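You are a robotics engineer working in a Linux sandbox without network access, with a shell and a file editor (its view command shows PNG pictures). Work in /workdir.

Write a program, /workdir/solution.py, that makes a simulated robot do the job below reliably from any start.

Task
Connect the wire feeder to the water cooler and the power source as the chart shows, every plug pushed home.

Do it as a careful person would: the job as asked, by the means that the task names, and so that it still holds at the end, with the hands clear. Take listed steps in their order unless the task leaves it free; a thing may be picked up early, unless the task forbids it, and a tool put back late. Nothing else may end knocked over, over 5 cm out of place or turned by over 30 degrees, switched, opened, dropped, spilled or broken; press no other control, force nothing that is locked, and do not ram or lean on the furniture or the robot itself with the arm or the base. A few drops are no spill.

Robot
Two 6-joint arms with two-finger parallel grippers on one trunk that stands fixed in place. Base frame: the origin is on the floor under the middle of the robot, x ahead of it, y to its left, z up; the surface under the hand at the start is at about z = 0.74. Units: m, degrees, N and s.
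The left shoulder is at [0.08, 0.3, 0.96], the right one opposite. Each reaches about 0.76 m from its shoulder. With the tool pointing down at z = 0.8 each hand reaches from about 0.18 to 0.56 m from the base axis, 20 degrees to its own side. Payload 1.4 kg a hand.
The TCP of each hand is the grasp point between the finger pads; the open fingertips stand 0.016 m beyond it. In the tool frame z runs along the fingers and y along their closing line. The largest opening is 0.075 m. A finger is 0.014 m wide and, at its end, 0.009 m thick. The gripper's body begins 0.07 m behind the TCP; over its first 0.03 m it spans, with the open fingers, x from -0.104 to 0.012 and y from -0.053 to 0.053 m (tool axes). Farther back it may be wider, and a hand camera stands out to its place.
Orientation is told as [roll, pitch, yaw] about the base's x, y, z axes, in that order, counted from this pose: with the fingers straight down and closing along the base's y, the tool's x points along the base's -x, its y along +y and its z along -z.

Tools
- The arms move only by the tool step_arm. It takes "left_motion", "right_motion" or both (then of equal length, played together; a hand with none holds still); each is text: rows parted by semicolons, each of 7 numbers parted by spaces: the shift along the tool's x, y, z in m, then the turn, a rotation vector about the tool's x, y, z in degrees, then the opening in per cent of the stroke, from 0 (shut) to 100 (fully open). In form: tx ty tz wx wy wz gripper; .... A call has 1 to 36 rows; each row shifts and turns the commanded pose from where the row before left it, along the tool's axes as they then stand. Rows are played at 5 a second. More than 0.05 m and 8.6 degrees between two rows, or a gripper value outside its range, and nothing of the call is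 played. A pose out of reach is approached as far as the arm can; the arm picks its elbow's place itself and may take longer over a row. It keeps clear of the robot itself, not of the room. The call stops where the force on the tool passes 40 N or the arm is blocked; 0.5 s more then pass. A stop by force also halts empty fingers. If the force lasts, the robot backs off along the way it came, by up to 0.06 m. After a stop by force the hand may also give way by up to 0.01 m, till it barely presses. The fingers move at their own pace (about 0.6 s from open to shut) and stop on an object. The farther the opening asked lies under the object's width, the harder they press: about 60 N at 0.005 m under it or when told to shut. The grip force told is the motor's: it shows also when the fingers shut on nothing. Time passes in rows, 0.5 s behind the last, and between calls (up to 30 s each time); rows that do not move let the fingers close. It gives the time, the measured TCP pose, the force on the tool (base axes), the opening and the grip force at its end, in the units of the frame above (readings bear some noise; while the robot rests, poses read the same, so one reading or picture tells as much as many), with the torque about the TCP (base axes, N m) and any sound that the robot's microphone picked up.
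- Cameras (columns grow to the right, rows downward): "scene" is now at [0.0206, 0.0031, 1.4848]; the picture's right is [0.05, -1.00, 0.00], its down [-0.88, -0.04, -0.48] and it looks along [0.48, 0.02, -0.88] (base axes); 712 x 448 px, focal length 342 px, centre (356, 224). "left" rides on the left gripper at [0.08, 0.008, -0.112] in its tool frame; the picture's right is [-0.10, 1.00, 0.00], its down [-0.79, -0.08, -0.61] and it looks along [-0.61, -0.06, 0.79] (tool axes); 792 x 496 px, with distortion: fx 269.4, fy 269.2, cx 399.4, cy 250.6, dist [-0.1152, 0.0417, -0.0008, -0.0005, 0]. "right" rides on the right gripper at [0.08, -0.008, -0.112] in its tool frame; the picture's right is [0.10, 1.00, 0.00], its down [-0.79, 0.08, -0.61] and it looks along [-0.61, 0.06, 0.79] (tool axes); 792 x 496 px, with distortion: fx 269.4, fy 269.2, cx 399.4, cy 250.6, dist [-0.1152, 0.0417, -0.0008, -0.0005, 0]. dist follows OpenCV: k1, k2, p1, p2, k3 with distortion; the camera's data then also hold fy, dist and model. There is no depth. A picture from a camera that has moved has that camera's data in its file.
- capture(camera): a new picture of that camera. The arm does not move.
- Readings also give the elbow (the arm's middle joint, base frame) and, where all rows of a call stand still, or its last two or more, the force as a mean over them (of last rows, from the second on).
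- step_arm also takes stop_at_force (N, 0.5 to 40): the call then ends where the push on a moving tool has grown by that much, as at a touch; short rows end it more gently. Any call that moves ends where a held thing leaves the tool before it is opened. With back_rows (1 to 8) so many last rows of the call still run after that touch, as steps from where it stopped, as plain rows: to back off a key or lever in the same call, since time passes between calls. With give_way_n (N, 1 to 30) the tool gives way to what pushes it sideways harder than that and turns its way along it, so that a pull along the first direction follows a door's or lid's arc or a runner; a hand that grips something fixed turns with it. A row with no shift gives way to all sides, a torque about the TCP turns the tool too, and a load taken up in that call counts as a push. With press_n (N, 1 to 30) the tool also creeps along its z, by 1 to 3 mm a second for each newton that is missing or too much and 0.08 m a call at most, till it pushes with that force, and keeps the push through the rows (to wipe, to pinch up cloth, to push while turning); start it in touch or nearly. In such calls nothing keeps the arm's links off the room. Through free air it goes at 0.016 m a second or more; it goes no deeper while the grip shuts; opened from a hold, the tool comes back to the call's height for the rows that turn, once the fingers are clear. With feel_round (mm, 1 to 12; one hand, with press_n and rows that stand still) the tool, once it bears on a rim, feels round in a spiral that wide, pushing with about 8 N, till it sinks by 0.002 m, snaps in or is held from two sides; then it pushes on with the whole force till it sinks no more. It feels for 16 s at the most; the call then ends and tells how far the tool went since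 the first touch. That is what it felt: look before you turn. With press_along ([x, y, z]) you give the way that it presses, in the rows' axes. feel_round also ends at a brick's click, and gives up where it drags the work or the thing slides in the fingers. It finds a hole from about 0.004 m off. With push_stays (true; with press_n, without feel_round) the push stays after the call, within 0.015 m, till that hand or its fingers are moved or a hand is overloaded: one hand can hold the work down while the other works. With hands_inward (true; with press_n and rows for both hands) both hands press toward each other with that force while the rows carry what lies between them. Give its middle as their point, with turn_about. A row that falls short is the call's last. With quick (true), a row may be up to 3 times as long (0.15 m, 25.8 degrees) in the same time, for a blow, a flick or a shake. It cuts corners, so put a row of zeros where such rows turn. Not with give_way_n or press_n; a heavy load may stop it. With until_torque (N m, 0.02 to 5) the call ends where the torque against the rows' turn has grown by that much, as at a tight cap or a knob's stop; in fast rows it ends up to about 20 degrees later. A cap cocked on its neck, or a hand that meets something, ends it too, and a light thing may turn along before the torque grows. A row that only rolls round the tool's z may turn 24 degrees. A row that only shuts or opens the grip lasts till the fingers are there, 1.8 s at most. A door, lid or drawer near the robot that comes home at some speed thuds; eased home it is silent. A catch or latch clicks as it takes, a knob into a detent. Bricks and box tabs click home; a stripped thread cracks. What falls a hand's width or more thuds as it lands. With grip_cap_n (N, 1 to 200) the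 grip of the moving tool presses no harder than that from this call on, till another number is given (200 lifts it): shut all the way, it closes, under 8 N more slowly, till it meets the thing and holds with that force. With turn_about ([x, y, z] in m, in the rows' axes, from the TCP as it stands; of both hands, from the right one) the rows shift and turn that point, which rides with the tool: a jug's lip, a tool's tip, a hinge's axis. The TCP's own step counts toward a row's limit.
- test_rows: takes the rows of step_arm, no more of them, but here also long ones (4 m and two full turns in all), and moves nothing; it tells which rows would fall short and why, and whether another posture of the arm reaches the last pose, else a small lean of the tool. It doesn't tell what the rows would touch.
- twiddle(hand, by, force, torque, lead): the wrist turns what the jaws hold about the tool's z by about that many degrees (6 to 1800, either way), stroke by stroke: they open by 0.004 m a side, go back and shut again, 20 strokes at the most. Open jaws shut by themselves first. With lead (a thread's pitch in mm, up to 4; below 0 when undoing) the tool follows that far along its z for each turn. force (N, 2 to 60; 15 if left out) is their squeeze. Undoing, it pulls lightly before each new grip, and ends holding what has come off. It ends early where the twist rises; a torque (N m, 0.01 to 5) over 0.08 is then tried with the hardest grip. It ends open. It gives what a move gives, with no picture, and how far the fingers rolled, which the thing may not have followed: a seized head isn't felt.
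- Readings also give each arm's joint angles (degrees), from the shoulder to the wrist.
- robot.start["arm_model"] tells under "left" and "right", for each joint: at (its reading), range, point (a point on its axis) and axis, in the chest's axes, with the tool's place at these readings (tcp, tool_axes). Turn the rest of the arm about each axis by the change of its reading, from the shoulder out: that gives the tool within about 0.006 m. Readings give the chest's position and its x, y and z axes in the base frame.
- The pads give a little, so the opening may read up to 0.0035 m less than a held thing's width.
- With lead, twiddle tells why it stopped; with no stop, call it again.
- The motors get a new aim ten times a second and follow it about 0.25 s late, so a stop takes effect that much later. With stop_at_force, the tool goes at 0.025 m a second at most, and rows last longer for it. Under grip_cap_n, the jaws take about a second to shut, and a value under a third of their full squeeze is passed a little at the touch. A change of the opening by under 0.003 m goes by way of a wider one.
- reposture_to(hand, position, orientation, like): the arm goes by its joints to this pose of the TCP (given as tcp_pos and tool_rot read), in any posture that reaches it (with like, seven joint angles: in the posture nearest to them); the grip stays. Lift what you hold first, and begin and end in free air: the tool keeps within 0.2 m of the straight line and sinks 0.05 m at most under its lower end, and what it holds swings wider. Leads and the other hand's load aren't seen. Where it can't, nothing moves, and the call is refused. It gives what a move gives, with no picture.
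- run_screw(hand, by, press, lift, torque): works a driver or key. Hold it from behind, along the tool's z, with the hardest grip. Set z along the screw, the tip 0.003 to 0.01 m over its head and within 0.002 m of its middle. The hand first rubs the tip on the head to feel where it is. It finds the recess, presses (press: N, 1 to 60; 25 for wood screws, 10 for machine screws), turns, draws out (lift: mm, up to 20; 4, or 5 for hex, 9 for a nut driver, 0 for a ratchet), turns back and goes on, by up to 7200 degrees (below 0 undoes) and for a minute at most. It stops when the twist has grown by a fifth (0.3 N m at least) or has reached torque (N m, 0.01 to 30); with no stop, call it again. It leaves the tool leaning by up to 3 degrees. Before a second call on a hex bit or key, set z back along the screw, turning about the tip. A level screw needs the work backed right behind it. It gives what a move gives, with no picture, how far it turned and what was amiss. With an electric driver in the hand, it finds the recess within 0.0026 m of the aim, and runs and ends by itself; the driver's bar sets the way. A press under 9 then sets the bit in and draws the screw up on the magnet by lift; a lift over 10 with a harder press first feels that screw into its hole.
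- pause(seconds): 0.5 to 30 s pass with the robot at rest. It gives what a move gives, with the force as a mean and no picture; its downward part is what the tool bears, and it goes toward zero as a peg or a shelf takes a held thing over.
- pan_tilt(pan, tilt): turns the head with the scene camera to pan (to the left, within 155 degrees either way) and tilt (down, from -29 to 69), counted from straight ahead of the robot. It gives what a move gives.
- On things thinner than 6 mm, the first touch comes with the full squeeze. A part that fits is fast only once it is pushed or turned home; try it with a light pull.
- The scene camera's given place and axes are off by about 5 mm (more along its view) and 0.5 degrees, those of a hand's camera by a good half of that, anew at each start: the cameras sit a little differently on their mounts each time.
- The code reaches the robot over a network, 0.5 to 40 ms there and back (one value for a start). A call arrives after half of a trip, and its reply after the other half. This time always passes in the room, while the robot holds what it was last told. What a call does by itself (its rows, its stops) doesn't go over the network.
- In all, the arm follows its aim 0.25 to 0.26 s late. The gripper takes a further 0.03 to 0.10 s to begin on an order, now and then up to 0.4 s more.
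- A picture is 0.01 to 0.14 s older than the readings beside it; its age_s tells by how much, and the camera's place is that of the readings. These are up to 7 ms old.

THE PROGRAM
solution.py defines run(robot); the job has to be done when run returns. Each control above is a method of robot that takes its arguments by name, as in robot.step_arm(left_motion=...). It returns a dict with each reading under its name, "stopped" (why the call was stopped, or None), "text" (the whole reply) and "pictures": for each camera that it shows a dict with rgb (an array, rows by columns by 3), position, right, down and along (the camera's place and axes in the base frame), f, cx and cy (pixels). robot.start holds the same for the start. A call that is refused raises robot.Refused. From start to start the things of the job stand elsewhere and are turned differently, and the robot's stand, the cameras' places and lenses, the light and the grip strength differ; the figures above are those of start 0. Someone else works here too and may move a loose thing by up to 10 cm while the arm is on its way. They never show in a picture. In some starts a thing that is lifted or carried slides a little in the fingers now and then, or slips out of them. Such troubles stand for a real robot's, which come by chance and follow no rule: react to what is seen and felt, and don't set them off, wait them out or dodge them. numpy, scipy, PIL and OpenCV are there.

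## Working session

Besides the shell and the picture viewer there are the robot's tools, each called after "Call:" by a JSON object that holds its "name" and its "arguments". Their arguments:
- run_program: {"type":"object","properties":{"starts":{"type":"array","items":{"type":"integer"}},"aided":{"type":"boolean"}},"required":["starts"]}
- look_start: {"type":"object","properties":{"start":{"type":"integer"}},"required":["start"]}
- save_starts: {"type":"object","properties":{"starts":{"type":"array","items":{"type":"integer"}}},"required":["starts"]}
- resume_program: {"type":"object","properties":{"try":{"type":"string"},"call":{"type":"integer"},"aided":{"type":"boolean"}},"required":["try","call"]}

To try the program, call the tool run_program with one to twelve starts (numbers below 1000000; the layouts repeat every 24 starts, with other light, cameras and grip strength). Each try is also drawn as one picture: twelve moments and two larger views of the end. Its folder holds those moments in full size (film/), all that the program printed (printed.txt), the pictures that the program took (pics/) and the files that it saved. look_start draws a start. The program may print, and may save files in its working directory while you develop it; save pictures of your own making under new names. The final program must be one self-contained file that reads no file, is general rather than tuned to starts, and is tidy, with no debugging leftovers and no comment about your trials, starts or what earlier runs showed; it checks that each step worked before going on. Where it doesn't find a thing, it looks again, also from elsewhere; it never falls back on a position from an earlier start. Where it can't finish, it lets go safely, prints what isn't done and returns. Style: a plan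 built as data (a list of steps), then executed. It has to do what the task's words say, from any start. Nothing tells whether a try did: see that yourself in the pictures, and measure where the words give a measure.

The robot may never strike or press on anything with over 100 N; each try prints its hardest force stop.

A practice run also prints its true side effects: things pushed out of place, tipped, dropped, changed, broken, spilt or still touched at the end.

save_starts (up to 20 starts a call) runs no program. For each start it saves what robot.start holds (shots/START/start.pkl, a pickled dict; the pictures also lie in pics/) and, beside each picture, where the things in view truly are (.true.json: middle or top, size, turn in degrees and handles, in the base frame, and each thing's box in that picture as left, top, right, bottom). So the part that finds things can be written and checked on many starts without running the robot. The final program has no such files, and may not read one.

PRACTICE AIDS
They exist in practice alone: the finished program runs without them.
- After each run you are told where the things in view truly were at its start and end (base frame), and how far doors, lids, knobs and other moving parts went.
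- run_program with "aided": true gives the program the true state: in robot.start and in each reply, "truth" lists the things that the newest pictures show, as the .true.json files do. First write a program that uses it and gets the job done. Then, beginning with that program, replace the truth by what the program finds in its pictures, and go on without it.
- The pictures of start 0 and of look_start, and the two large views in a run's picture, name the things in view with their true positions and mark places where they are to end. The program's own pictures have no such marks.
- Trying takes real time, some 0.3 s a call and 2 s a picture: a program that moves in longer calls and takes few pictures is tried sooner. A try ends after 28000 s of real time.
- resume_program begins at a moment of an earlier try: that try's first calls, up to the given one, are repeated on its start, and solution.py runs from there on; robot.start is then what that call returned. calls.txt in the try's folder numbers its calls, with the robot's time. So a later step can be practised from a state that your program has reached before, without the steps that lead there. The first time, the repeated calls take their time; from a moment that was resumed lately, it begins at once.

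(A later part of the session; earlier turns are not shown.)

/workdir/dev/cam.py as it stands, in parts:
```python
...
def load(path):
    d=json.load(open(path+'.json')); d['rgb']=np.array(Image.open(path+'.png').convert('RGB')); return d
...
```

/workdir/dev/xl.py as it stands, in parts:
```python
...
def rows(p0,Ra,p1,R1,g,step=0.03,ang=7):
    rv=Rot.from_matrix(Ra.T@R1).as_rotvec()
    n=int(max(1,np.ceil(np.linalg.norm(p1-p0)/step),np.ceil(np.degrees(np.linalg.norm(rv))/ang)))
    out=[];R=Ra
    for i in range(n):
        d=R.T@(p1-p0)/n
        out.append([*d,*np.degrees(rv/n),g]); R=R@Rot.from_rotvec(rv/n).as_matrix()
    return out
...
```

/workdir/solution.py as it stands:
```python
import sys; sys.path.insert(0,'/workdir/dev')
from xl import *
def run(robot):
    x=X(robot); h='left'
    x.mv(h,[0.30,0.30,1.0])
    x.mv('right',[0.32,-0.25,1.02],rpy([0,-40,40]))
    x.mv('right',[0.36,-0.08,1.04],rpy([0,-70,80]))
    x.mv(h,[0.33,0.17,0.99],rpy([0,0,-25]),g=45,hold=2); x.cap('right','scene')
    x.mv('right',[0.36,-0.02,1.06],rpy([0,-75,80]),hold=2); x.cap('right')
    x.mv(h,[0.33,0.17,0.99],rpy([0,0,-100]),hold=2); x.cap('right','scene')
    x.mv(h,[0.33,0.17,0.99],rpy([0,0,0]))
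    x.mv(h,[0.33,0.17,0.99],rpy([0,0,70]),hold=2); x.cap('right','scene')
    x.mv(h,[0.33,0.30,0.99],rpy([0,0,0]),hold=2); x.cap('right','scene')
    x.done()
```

```bash
cd /workdir; cat src/p4_leads.py; cat dev/build.py dev/c1.py dev/c2.py dev/xl.py
```

```text
# ------------------------------------------------------------------------------ plugs and cables

SPINE_STEP = 0.012


def parts_met(lead, plugs, origin, rays):
    """For each plug pose (at its tip, x ahead) and each ray, the part that it meets first, or -1."""
    start = apply(np.swapaxes(plugs.axes, -1, -2), origin - plugs.at).astype(np.float32)
    ox, oy, oz = start.T[..., None]
    dx, dy, dz = np.moveaxis((np.swapaxes(plugs.axes, -1, -2) @ rays.T).astype(np.float32), 1, 0)
    square = dy * dy + dz * dz
    closest = -(oy * dy + oz * dz) / square
    miss = (oy * dz - oz * dy) ** 2 / square
    nearest, met = np.full(dx.shape, np.inf, np.float32), np.full(dx.shape, -1)
    for index, (front, back, first, last, _) in enumerate(lead.parts):
        half = np.sqrt(np.maximum((((first + last) / 2 * MM) ** 2 - miss) / square, 0))
        a, b = (-front * MM - ox) / dx, (-back * MM - ox) / dx
        enter = np.maximum(closest - half, np.minimum(a, b))
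        hit = (enter < np.minimum(closest + half, np.maximum(a, b))) & (enter < nearest)
        nearest, met = np.where(hit, enter, nearest), np.where(hit, index, met)
    return met


def fit_plug(view, evidence, lead, pose_at, spread, firmness=0.0):
    """Fits a plug's shape, posed by pose_at(x), to the picture. Returns its pose and a match from -1 to 1."""
    guess = pose_at(np.zeros((1, len(spread))))[0]
    room = lead.radius + 2 * spread[1] + 0.002
    uv, _ = view.project(guess.points(grid((-lead.length - 0.016, 0.008), (-room, room), (-room, room))))
    near = np.zeros(view.robot.shape, np.uint8)
    fill_hull(near, uv)
    rows, columns = np.nonzero(near)
    if len(rows) < 20:
        return guess, 0.0
    pick = RANDOM.integers(len(rows), size=2500)
    uv = np.column_stack([columns[pick], rows[pick]]) + RANDOM.uniform(-0.5, 0.5, (len(pick), 2))
    rays = view.rays_at(uv)
    gains = np.array([sample(evidence[part[4]], uv) for part in lead.parts] + [np.zeros(len(uv))])
    area = max(1, (parts_met(lead, guess[None], view.pose.at, rays) >= 0).sum())

    def match(x):
        met = parts_met(lead, pose_at(x), view.pose.at, rays)
        return 2 * gains[met, np.arange(len(uv))].sum(1) / area

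    best, _ = climb(lambda x: match(x) - firmness * np.square(x / spread).sum(1), np.zeros(len(spread)), spread,
                    rounds=8, keep=5, brood=14)
    return pose_at(best[None])[0], float(match(best[None])[0])


def plug_probes(lead):
    """(behind the tip, to the side, toward the camera, weight) of test points on and round a plug, by look."""
    probes = {part[4]: [] for part in lead.parts}
    for front, back, first, last, look in lead.parts:
        radius, body = (first + last) / 2 * MM, first * MM > 0.9 * lead.radius and look == lead.look
        for behind in np.linspace(front + 3, back - 3, 4 if body else 2) * MM:
            probes[look].append((behind, 0, radius, 1 if body else 1.5))
            for way in (-1, 1):
                if body:
                    probes[look].append((behind, way * 0.65 * radius, 0.75 * radius, 1))
                    probes[look].append((behind, way * (radius + 0.004), 0, -0.5))
                elif look == lead.look or front == 0:
                    probes[lead.look].append((behind, way * (radius + 0.005), 0, -0.5))
    probes[lead.look].append((-0.006, 0, 0, -1))
    return {look: np.array(points) for look, points in probes.items()}


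@dataclass
class Sighting:
    """One end of a lead: poses along it from the plug's tip backward, and which of them were seen."""
    plug: Pose
    match: float
    spine: Pose
    behind: np.ndarray
    shown: np.ndarray
    bench: "Bench" = field(repr=False)

    @property
    def seen(self):
        return self.match > 0


class Bench:
    """What one picture shows of the bench top."""

    def __init__(self, view, calibration):
        self.view = view
        rays = view.rays(2)
        reach = (TABLE + 0.015 - view.pose.at[2]) / np.minimum(rays[..., 2], -1e-3)
        cooler = calibration.panel("cooler")
        zone = Box(cooler, (-0.40, -0.98, -0.1), (0.16, 0.34, 0.1))
        hidden = zone.distance(view.pose.at + rays * reach[..., None]) > 0
        for box in calibration.machine_boxes():
            hidden |= box.hit_by(view.pose.at, rays) < reach
        self.hidden = (view.enlarged(hidden) | view.robot) > 0
        self.evidence = view.evidence(self.hidden, 0.5)

    def shows(self, look, points):
        """From -1 to 1: whether these points have that look; 0 where they cannot be seen."""
        uv, inside = self.view.project(points)
        return 2 * sample(self.evidence[look], uv) * inside

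    def spots(self, look, height, radius, count):
        """Places on the bench, the thickest patches of that look first."""
        rows, columns = np.nonzero(self.evidence[look] > 0.1)
        if len(rows) == 0:
            return np.zeros((0, 3))
        pick = RANDOM.permutation(len(rows))[:20000]
        rays = self.view.rays_at(np.column_stack([columns[pick], rows[pick]]))
        points = self.view.pose.at + rays * ((height - self.view.pose.at[2]) / np.minimum(rays[:, 2:], -1e-3))
        points = points[np.unique(np.rint(points / 0.005), axis=0, return_index=True)[1]]
        ring = spin(2, np.arange(8) * np.pi / 4)[..., 0]
        inner, outer = (self.shows(look, points[:, None] + k * radius * ring).mean(1) for k in (0.7, 3))
        return points[np.argsort(0.6 * outer - inner)[:count]]

    def plugs(self, lead, near=None):
        """The plugs of this lead that lie in view, as (pose, match), the best first."""
        height, probes = TABLE + lead.radius, plug_probes(lead)
        middle = np.array([-next(part[0] + part[1] for part in lead.parts if part[4] == lead.look) / 2 * MM, 0, 0])

        def pose_at(x):
            return level(x[:, 0], x[:, 1], height, x[:, 2]) @ Pose(-middle, np.eye(3))

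        def score(x):
            plugs = pose_at(x)
            aside = unit(np.cross(plugs.ahead, self.view.pose.at - plugs.at))
            frames = Pose(plugs.at, np.stack([-plugs.ahead, aside, np.cross(aside, plugs.ahead)], -1))
            return sum(self.shows(look, frames.points(at[:, :3])) @ at[:, 3] for look, at in probes.items())

        spots = self.spots(lead.look, height, lead.radius, 300)
        if near is not None:
            spots = spots[np.linalg.norm(spots - near, axis=1) < 0.17]
        starts = np.array([(x, y, heading) for x, y, _ in spots for heading in np.arange(20) * np.pi / 10])
        marks = score(starts) if len(starts) else np.zeros(0)
        found = []
        while len(found) < 3 and (marks > 0).any():
            close = np.linalg.norm(starts[:, :2] - starts[np.argmax(marks), :2], axis=1) < 0.03
            x, _ = climb(score, starts[close], [0.003, 0.003, 6 * DEG], rounds=5)
            marks[close | (np.linalg.norm(starts[:, :2] - x[:2], axis=1) < 0.03)] = -1
            found.append(fit_plug(self.view, self.evidence, lead, lambda d: pose_at(x + d),
                                  np.array([0.002, 0.002, 3 * DEG]), 0.001))
        return sorted(found, key=lambda plug: -plug[1])

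    def trace(self, lead, start, length):
        """Follows a cable along the x of the start pose. Returns poses along it and how well each shows."""
        height, side = TABLE + lead.cable_radius, lead.cable_radius + 0.004
        paths = np.array([[[start.at[0], start.at[1], start.heading, 0, 0]]])
        marks = np.zeros(1)
        bends = np.arange(-4, 5) * 5 * DEG
        for _ in range(round(length / SPINE_STEP)):
            parent, bend = np.repeat(np.arange(len(paths)), len(bends)), np.tile(bends, len(paths))
            x, y, heading, last_bend, _ = paths[parent, -1].T
            heading = heading + bend
            step = level(x + SPINE_STEP * np.cos(heading), y + SPINE_STEP * np.sin(heading), height, heading)
            shown = self.shows(lead.look, step.points(
                [(-0.006, 0, 0), (0, 0.002, 0), (0, -0.002, 0), (0, side, 0), (0, -side, 0)]))
            shown = np.maximum(shown[:, :3].mean(1) - np.maximum(shown[:, 3:], 0).mean(1), -0.5)
            marks = marks[parent] + shown - 2 * bend ** 2 - 2 * (bend - last_bend) ** 2
            paths = np.concatenate([paths[parent], np.column_stack([step.at[:, :2], heading, bend, shown])[:, None]], 1)
            order = np.argsort(-marks)
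            cells = np.rint(paths[order, -1, :3] / [0.003, 0.003, 8 * DEG])
            keep = order[np.sort(np.unique(cells, axis=0, return_index=True)[1])[:120]]
            paths, marks = paths[keep], marks[keep]
        x, y, heading, _, shown = paths[0, 1:].T
        return level(x, y, height, heading), shown

    def sighting(self, lead, plug, match):
        """A plug in view with the cable behind it."""
        rear = plug @ level(-lead.length, 0, 0, np.pi)
        cable, shown = self.trace(lead, rear, CABLE_LENGTH)
        on_plug = np.arange(lead.pin + 0.014, lead.length - 0.004, 0.008)
        spine = level(*np.vstack([plug.at - on_plug[:, None] * plug.ahead, cable.at]).T,
                      np.r_[np.full(len(on_plug), plug.heading), cable.heading + np.pi])
        behind = np.r_[on_plug, lead.length + SPINE_STEP * np.arange(1, len(shown) + 1)]
        return Sighting(plug, match, spine, behind, np.r_[np.ones(len(on_plug)), shown] > 0.3, self)

    def lost_ends(self, lead):
        """Where a cable in view passes out of sight, each taken as an end with its plug just beyond."""
        spots = self.spots(lead.look, TABLE + lead.cable_radius, lead.cable_radius, 300)
        if len(spots) < 10:
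            return []
        index, heading = grid(np.arange(len(spots)), np.arange(18) * np.pi / 18).T
        seeds = level(*spots[index.astype(int)].T, heading)
        shown = self.shows(lead.look, seeds.points(grid(np.arange(-0.03, 0.031, 0.006), (-0.011, 0, 0.011), [0])))
        seed = seeds[np.argmax(shown.reshape(len(index), -1, 3).mean(1) @ [-0.5, 1, -0.5])]
        ends = []
        for way in (0, np.pi):
            cable, shown = self.trace(lead, seed @ level(0, 0, 0, way), CABLE_LENGTH)
            last = np.argmax(np.cumsum(shown - 0.15))
            end = self.sighting(lead, cable[last] @ level(lead.length + 0.01, 0, 0, 0), 0.0)
            end.shown &= end.behind > lead.length
            if end.shown.sum() > 6:
                ends.append(end)
        return ends

    def clutter(self, points):
        """From 0 to 1: how surely something lies on the bench at these points; a half where unseen."""
        return 0.5 - 0.5 * self.shows("wood", points * [1, 1, 0] + [0, 0, TABLE + 0.004])


import glob,sys
src=''.join(open(f).read() for f in sorted(glob.glob('/workdir/src/p*.py'))).rstrip('\n')+'\n'
open('/workdir/dev/sol.py','w').write(src)
if 'final' in sys.argv: open('/workdir/solution.py','w').write(src)
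import sys,time,json; sys.path.insert(0,'/workdir/dev')
from sol import *; import pickle; from xl import rpy
from PIL import Image
def setup(n):
    s=pickle.load(open(f'/workdir/shots/{n}/start.pkl','rb'))
    T={h:Pose(np.array(s[h+'_tcp_pos']),rpy(s[h+'_tool_rot'])) for h in SIDES}
    V={k:View(k,p) for k,p in s['pictures'].items()}
    C=Calibration({h:T[h].inverse()@V[h].read for h in SIDES})
    v=V['scene']; v.mark_trunk()
    for h in SIDES: v.mark_balls(*arm_balls(h,backward(h,T[h]),0.075))
    v.classify(); ok=C.find_machines(v); ok2=C.update(v,v.robot)
    return s,T,V,C,ok,ok2
def truth(n,cam='scene'):
    T=json.load(open(f'/workdir/shots/{n}/pics/000_{cam}.true.json')); return T.get('things',T) if isinstance(T,dict) else T
def overlay(v,C,sc=1):
    im=np.clip(v.rgb*np.where(v.robot,0.6,1)[...,None]+v.robot[...,None]*np.array([50,0,50]),0,255).astype(np.uint8)
    im=cv2.resize(im,None,fx=sc,fy=sc,interpolation=cv2.INTER_CUBIC)
    for m in MACHINES:
        uv,ok=v.project(C.panel(m).points(EDGES[m][:,0]))
        for p in ((uv[ok]+.5)*sc).astype(int): im[p[1],p[0]]=(0,255,0)
    return im
if __name__=='__main__':
    ims=[];out={}
    for n in range(24):
        t=time.time(); s,T,V,C,ok,ok2=setup(n); err=[]
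        for th in truth(n):
            for m,k in(('cooler','water cooler'),('feeder','wire feeder'),('power','power source')):
                if th['name']==k:
                    a=(th['yaw']+90)*DEG; p=np.array(th['centre'][:2])-th['size'][1]/2*np.array([np.cos(a),np.sin(a)])
                    err.append((m,th['size'][:2],np.round((C.panel(m).at[:2]-p)*1e3),round((C.panel(m).heading-a)/DEG,1)))
        res=[]
        for h in SIDES:
            v=V[h]; m=C.fit_mount(v,0.075); v.mark_hand(C.mount[h],0.075); v.pose=C.camera(v); v.classify(); res.append((m,C.update(v,v.robot,True)))
        print(n,ok,ok2,res,np.round(time.time()-t,1),err,np.round(C.state[15:21]/DEG,1),np.round(C.state[24:30]/DEG,1))
        ims.append([overlay(V[k],C) for k in('scene','left','right')]); out[n]=C
    pickle.dump((ims,out),open('/workdir/dev/c1.pkl','wb'))
def lookmap(v):
    col=dict(red=(255,0,0),green=(0,200,0),blue=(0,80,255),brass=(255,220,0),light=(255,255,255),dark=(160,0,200),wood=(90,60,30))
    im=sum(v.looks[k][...,None]*np.array(c,np.float32) for k,c in col.items())
    im[v.robot>0]*=0.4
    return np.clip(im,0,255).astype(np.uint8)
import sys; sys.path.insert(0,'/workdir/dev')
from c1 import *
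def tplugs(n,cam,col):
    return [np.array(t['centre']) for t in truth(n,cam) if t['name']==col+' plug']
def draw_plug(im,v,lead,plug,c,sc=1):
    uv,_=v.project(plug.points([(0,0,0),(-lead.length,lead.radius,0),(-lead.length,-lead.radius,0)]))
    cv2.polylines(im,[np.rint((uv+.5)*sc-.5).astype(np.int32)],True,c,1)
if __name__=='__main__':
    _,out=pickle.load(open('/workdir/dev/c1.pkl','rb')); cams=sys.argv[1].split(','); ims={}
    for n in range(24):
        s,T,V,C,_,_=setup(n); C=out[n]
        for k in cams:
            v=V[k]; v.pose=C.camera(v); v.robot[:]=0; v.mark_trunk()
            if k!='scene': v.mark_hand(C.mount[k],0.075)
            for h in SIDES:
                if h!=k: c,r=C.balls(h,C.joints(h,C.true_tool(h,T[h])),0.075); v.mark_balls(c,r+0.008)
            v.classify(); t=time.time(); B=Bench(v,C); line=f'{n:2d} {k[0]}'; im=overlay(v,C)
            allT=[x for cam in('scene','left','right') for x in truth(n,cam)]
            for col,lead in LEADS.items():
                tp=[np.array(x['centre']) for x in allT if x['name']==col+' plug']; line+=f' |{col[:3]}'
                for p,m in B.plugs(lead):
                    c=p.at-p.ahead*lead.length/2; d=min([np.linalg.norm((c-x)[:2]) for x in tp]+[9])
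                    if m>0.25 or d<0.03: line+=f' {m:.2f}'+(f'/{d*1e3:.0f}' if d<0.03 else '/XX')
                    if m>0.25: draw_plug(im,v,lead,p,(255,255,0))
            print(line,round(time.time()-t,1)); ims[n,k]=(im,lookmap(v))
    pickle.dump(ims,open('/workdir/dev/c2.pkl','wb'))
"""experiment helpers"""
import numpy as np, pickle, time, os, sys
from scipy.spatial.transform import Rotation as Rot
R0=np.diag([-1.,1,-1])
def rpy(r): return Rot.from_euler('xyz',r,degrees=True).as_matrix()@R0
def torpy(R): return Rot.from_matrix(R@R0).as_euler('xyz',degrees=True)
def txt(rs): return ';'.join(' '.join(f'{v:.5f}' for v in r) for r in rs)
def rows(p0,Ra,p1,R1,g,step=0.03,ang=7):
    rv=Rot.from_matrix(Ra.T@R1).as_rotvec()
    n=int(max(1,np.ceil(np.linalg.norm(p1-p0)/step),np.ceil(np.degrees(np.linalg.norm(rv))/ang)))
    out=[];R=Ra
    for i in range(n):
        d=R.T@(p1-p0)/n
        out.append([*d,*np.degrees(rv/n),g]); R=R@Rot.from_rotvec(rv/n).as_matrix()
    return out
class X:
    def __init__(s,robot):
        s.robot=robot; s.r=robot.start; s.LOG=[]; s.n=0
        s.cmd={h:s.pose(h) for h in('left','right')}
        s.g={h:min(100,s.r[h+'_opening']/0.075*100) if s.r[h+'_grasp_force']<5 else 0 for h in('left','right')}
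    def pose(s,h): return np.array(s.r[h+'_tcp_pos']),rpy(s.r[h+'_tool_rot'])
    def show(s,h,tag=''):
        r=s.r
        print(f"[{s.n}] {tag} t={r['time_s']} {h} p={r[h+'_tcp_pos']} rot={r[h+'_tool_rot']} err={np.round((s.pose(h)[0]-s.cmd[h][0])*1000,1)} F={r[h+'_contact_force']} T={r[h+'_ft_torque']} open={r[h+'_opening']} gf={r[h+'_grasp_force']} stop={r['stopped']}")
        for l in r['text'].split('\n'):
            if not l.startswith(('left_','right_','time_s','chest','head','truth','left joints','right joints')): print('     |',l[:300])
    def call(s,name,**kw):
        r=getattr(s.robot,name)(**kw); s.n+=1
        s.LOG.append((s.n,name,kw,{k:v for k,v in r.items() if k!='pictures'}))
        if 'left_tcp_pos' in r: s.r=r
        return r
    def mv(s,h,p,R=None,g=None,step=0.03,ang=7,hold=0,tag='',**kw):
        p0,Ra=s.cmd[h]; R=Ra if R is None else R; p=p0 if p is None else np.array(p,float)
        if g is not None: s.g[h]=g
        rs=rows(p0,Ra,p,R,s.g[h],step,ang)+[[0]*6+[s.g[h]]]*hold
        for i in range(0,len(rs),36):
            s.call('step_arm',**{h+'_motion':txt(rs[i:i+36])},**kw)
            if s.r['stopped']: break
        s.cmd[h]=(p,R); s.show(h,tag)
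        if s.r['stopped'] or 'press_n' in kw: s.cmd[h]=s.pose(h)
    def cap(s,*cams):
        for c in cams:
            r=s.call('capture',camera=c); print(f'[{s.n}] capture',c)
        return r
    def truth(s,r,name):
        for t in r.get('truth',[]):
            if name in t['name'] and 'size' in t: print('   T',t['name'],t['centre'],t['yaw'],t['tilt'])
    def done(s): pickle.dump(s.LOG,open('log.pkl','wb'))
import trk
BOX1=dict(cooler=np.array([0.49,0.25,0]),feeder=np.array([0.506,-0.013,0.017]),power=np.array([0.49,-0.29,0.01]))
def fix(x,h,boxes=BOX1):
    r=x.cap(h); c=r['pictures'][h]; o=trk.locate(c,boxes)
    dR=o['R']@trk.Rc(c).T; p,R=x.pose(h)
    pt=o['t']+dR@(p-np.array(c['position']))
    print('   fix',o['n'],'dR',np.round(np.degrees(Rot.from_matrix(dR).as_rotvec()),1),'true tcp',np.round(pt,4),np.round(torpy(dR@R),1),'dp',np.round((pt-p)*1e3,1))
    x.E=(dR,pt-p); x.last=r
    return pt,dR@R
def tmv(x,h,p,R,**kw):
    dR,dp=x.E; x.mv(h,np.array(p)-dp,dR.T@R,**kw)
```

View /workdir/start0/pics/000_scene.png

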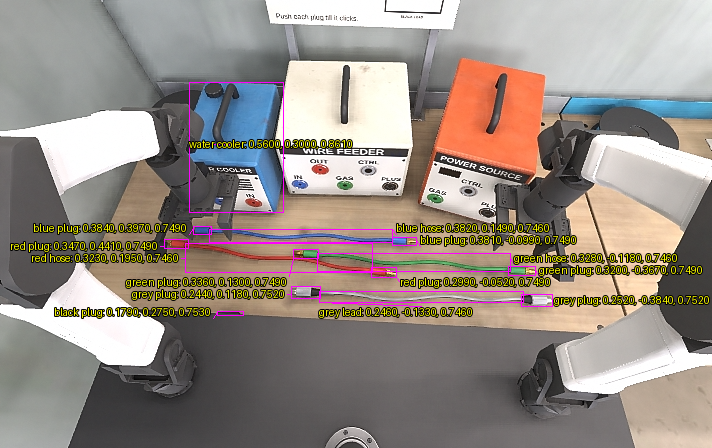

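```bash
cd /workdir; python3 dev/build.py; time python3 dev/c2.py scene; cat dev/grid.py; ls runs/012_start1 runs/012_start1/pics | head -60
```

```text
 0 s |blu 0.24/5 0.13/4 |red 0.65/6 0.51/9 |gre 0.72/4 0.63/8 |gre 0.58/6 0.52/6 0.45/XX |bla 0.17/2 3.0
 1 s |blu -0.06/27 -0.20/11 |red 0.70/9 0.53/11 |gre 0.71/9 0.67/11 |gre 0.48/12 0.44/9 0.34/XX |bla 0.46/XX 0.43/7 0.41/XX 2.9
 2 s |blu 0.25/3 0.17/3 |red 0.71/4 0.66/4 |gre 0.84/5 0.62/4 0.30/XX |gre 0.65/2 0.64/3 0.55/XX |bla 0.28/5 0.01/2 3.0
 3 s |blu 0.20/6 -0.12/4 |red 0.57/2 0.52/6 |gre 0.62/6 0.30/4 |gre 0.66/5 0.59/3 0.51/XX |bla 0.52/3 0.26/8 0.07/25 2.9
 4 s |blu 0.12/3 -0.04/3 |red 0.66/3 0.37/5 |gre 0.71/1 |gre 0.54/4 0.54/XX 0.40/3 |bla 0.35/1 0.29/5 4.0
 5 s |blu 0.12/3 -0.11/3 |red 0.65/1 0.64/1 0.55/2 |gre 0.64/2 0.51/2 |gre 0.54/1 0.34/XX 0.29/XX |bla 0.47/3 0.24/4 4.3
 6 s |blu -0.02/3 |red 0.72/2 0.57/4 |gre 0.71/5 |gre 0.69/3 0.51/5 |bla 0.43/2 0.18/6 4.2
 7 s |blu -0.10/2 |red 0.60/5 0.58/5 0.51/5 |gre 0.72/XX 0.54/6 0.48/4 |gre 0.58/XX 0.57/4 0.54/6 |bla 0.59/6 0.39/4 0.34/XX 4.6
 8 s |blu 0.07/12 -0.24/9 |red 0.52/8 0.52/11 |gre 0.59/11 0.46/XX 0.43/5 |gre 0.86/XX 0.58/9 0.55/11 |bla 0.57/12 0.22/5 4.1
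 9 s |blu 0.06/4 |red 0.67/3 0.64/2 0.62/2 |gre 0.73/3 |gre 0.56/0 0.55/4 0.50/XX |bla 0.35/3 0.24/3 4.4
10 s |blu -0.08/17 |red 0.65/13 0.64/13 |gre 0.58/13 0.20/14 |gre 0.85/XX 0.57/11 0.47/12 |bla 0.56/XX 0.26/12 0.24/10 4.0
11 s |blu 0.01/15 -0.13/8 |red 0.70/9 0.58/9 |gre 0.66/8 0.49/8 |gre 0.59/9 0.56/6 0.52/XX |bla 0.30/8 0.01/7 4.4
12 s |blu 0.15/14 -0.06/10 |red 0.62/12 0.53/11 |gre 0.88/10 0.65/14 0.49/XX |gre 0.33/11 0.22/6 |bla 0.10/10 4.7
13 s |blu -0.41/1 |red 0.55/4 0.54/3 0.44/1 |gre 0.61/XX 0.51/3 0.43/XX |gre 0.48/XX 0.43/3 0.35/2 |bla 0.25/3 0.24/4 3.9
14 s |blu 0.15/3 0.11/7 |red 0.71/5 0.63/4 |gre 0.74/2 0.22/23 |gre 0.69/6 0.58/3 0.48/XX |bla 0.29/7 0.28/4 4.2
15 s |blu 0.23/3 0.12/4 |red 0.61/1 0.60/1 |gre 0.70/1 0.39/16 |gre 0.60/XX 0.57/1 0.54/5 |bla 0.51/4 0.18/4 0.06/21 4.3
16 s |blu 0.28/1 0.26/2 0.08/6 |red 0.74/1 0.73/5 |gre 0.70/3 0.38/14 |gre 0.59/9 0.56/XX 0.37/5 |bla 0.33/3 0.26/6 4.4
17 s |blu -0.04/4 |red 0.59/1 0.50/2 |gre 0.61/4 0.60/4 0.59/1 |gre 0.60/3 0.58/1 |bla 0.41/0 0.09/6 3.7
18 s |blu 0.02/2 |red 0.71/4 0.59/5 |gre 0.68/2 0.42/6 |gre 0.56/4 0.55/XX 0.53/5 |bla 0.51/3 0.26/5 3.9
19 s |blu 0.21/6 -0.08/4 |red 0.59/3 0.52/8 |gre 0.74/5 0.56/5 |gre 0.63/2 0.58/5 0.57/XX |bla 0.37/8 0.32/XX 0.21/4 3.8
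20 s |blu -0.24/5 |red 0.61/8 0.58/8 0.48/7 |gre 0.44/9 0.18/6 |gre 0.57/8 0.50/7 |bla 0.37/6 0.30/9 3.6
21 s |blu 0.26/5 0.23/6 |red 0.65/3 0.55/4 |gre 0.68/2 |gre 0.80/3 0.72/XX 0.68/4 |bla 0.62/1 0.46/XX 0.08/6 4.0
22 s |blu -0.15/17 -0.16/10 |red 0.53/6 0.47/7 |gre 0.43/8 0.35/8 |gre 0.59/5 0.55/XX 0.52/XX |bla 3.6
23 s |blu 0.05/6 -0.00/18 |red 0.74/4 0.67/2 0.63/3 |gre 0.74/6 0.07/6 |gre 0.63/5 0.62/XX 0.61/3 |bla -0.20/6 4.2
import sys,glob,os
from PIL import Image, ImageDraw
# usage: grid.py run out cols scale names...
run=sys.argv[1]; out=sys.argv[2]; cols=int(sys.argv[3]); sc=float(sys.argv[4]); names=sys.argv[5:]
d=glob.glob(f'/workdir/runs/{run}*')[0]+'/pics/'
crop=os.environ.get('CROP')
ims=[]
for n in names:
    f=sorted(glob.glob(d+f'{n}*.png'))[0]
    im=Image.open(f).convert('RGB')
    if 'scene' not in f: im=im.rotate(180)
    if crop: im=im.crop(tuple(int(v) for v in crop.split(',')))
    im=im.resize((int(im.width*sc),int(im.height*sc)),Image.BICUBIC)
    ImageDraw.Draw(im).text((3,3),os.path.basename(f),fill=(255,255,0))
    ims.append(im)
W=max(i.width for i in ims);H=max(i.height for i in ims)
g=Image.new('RGB',(W*cols,H*((len(ims)+cols-1)//cols)))
for i,im in enumerate(ims): g.paste(im,(W*(i%cols),H*(i//cols)))
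g.save('/workdir/dev/'+out)
runs/012_start1:
calls.txt
film
film.png
log.pkl
pics
printed.txt
solution.py

runs/012_start1/pics:
000_left.json
000_left.png
000_right.json
000_right.png
000_scene.json
000_scene.png
006_right.json
006_right.png
007_scene.json
007_scene.png
009_right.json
009_right.png
011_right.json
011_right.png
012_scene.json
012_scene.png
016_right.json
016_right.png
017_scene.json
017_scene.png
019_right.json
019_right.png
020_scene.json
020_scene.png
real	2m18.215s
user	2m7.884s
sys	0m3.483s
```

```bash
cd /workdir; cat > dev/c3.py <<'E'
import pickle,sys,numpy as np,cv2
from PIL import Image
ims=pickle.load(open('/workdir/dev/c2.pkl','rb'))
cam=sys.argv[1]; rows=[]
for n in map(int,sys.argv[2:]):
    a,b=ims[n,cam]
    if cam=='scene': a,b=a[100:400,80:640],b[100:400,80:640]
    rows.append(np.hstack([a,b]))
g=np.vstack(rows); s=1.6 if cam=='scene' else 1.1
Image.fromarray(cv2.resize(g,None,fx=s,fy=s,interpolation=cv2.INTER_CUBIC)).save('/workdir/dev/g.png')
E
python3 dev/c3.py scene 7 8 10
```

```text
(no output)
```

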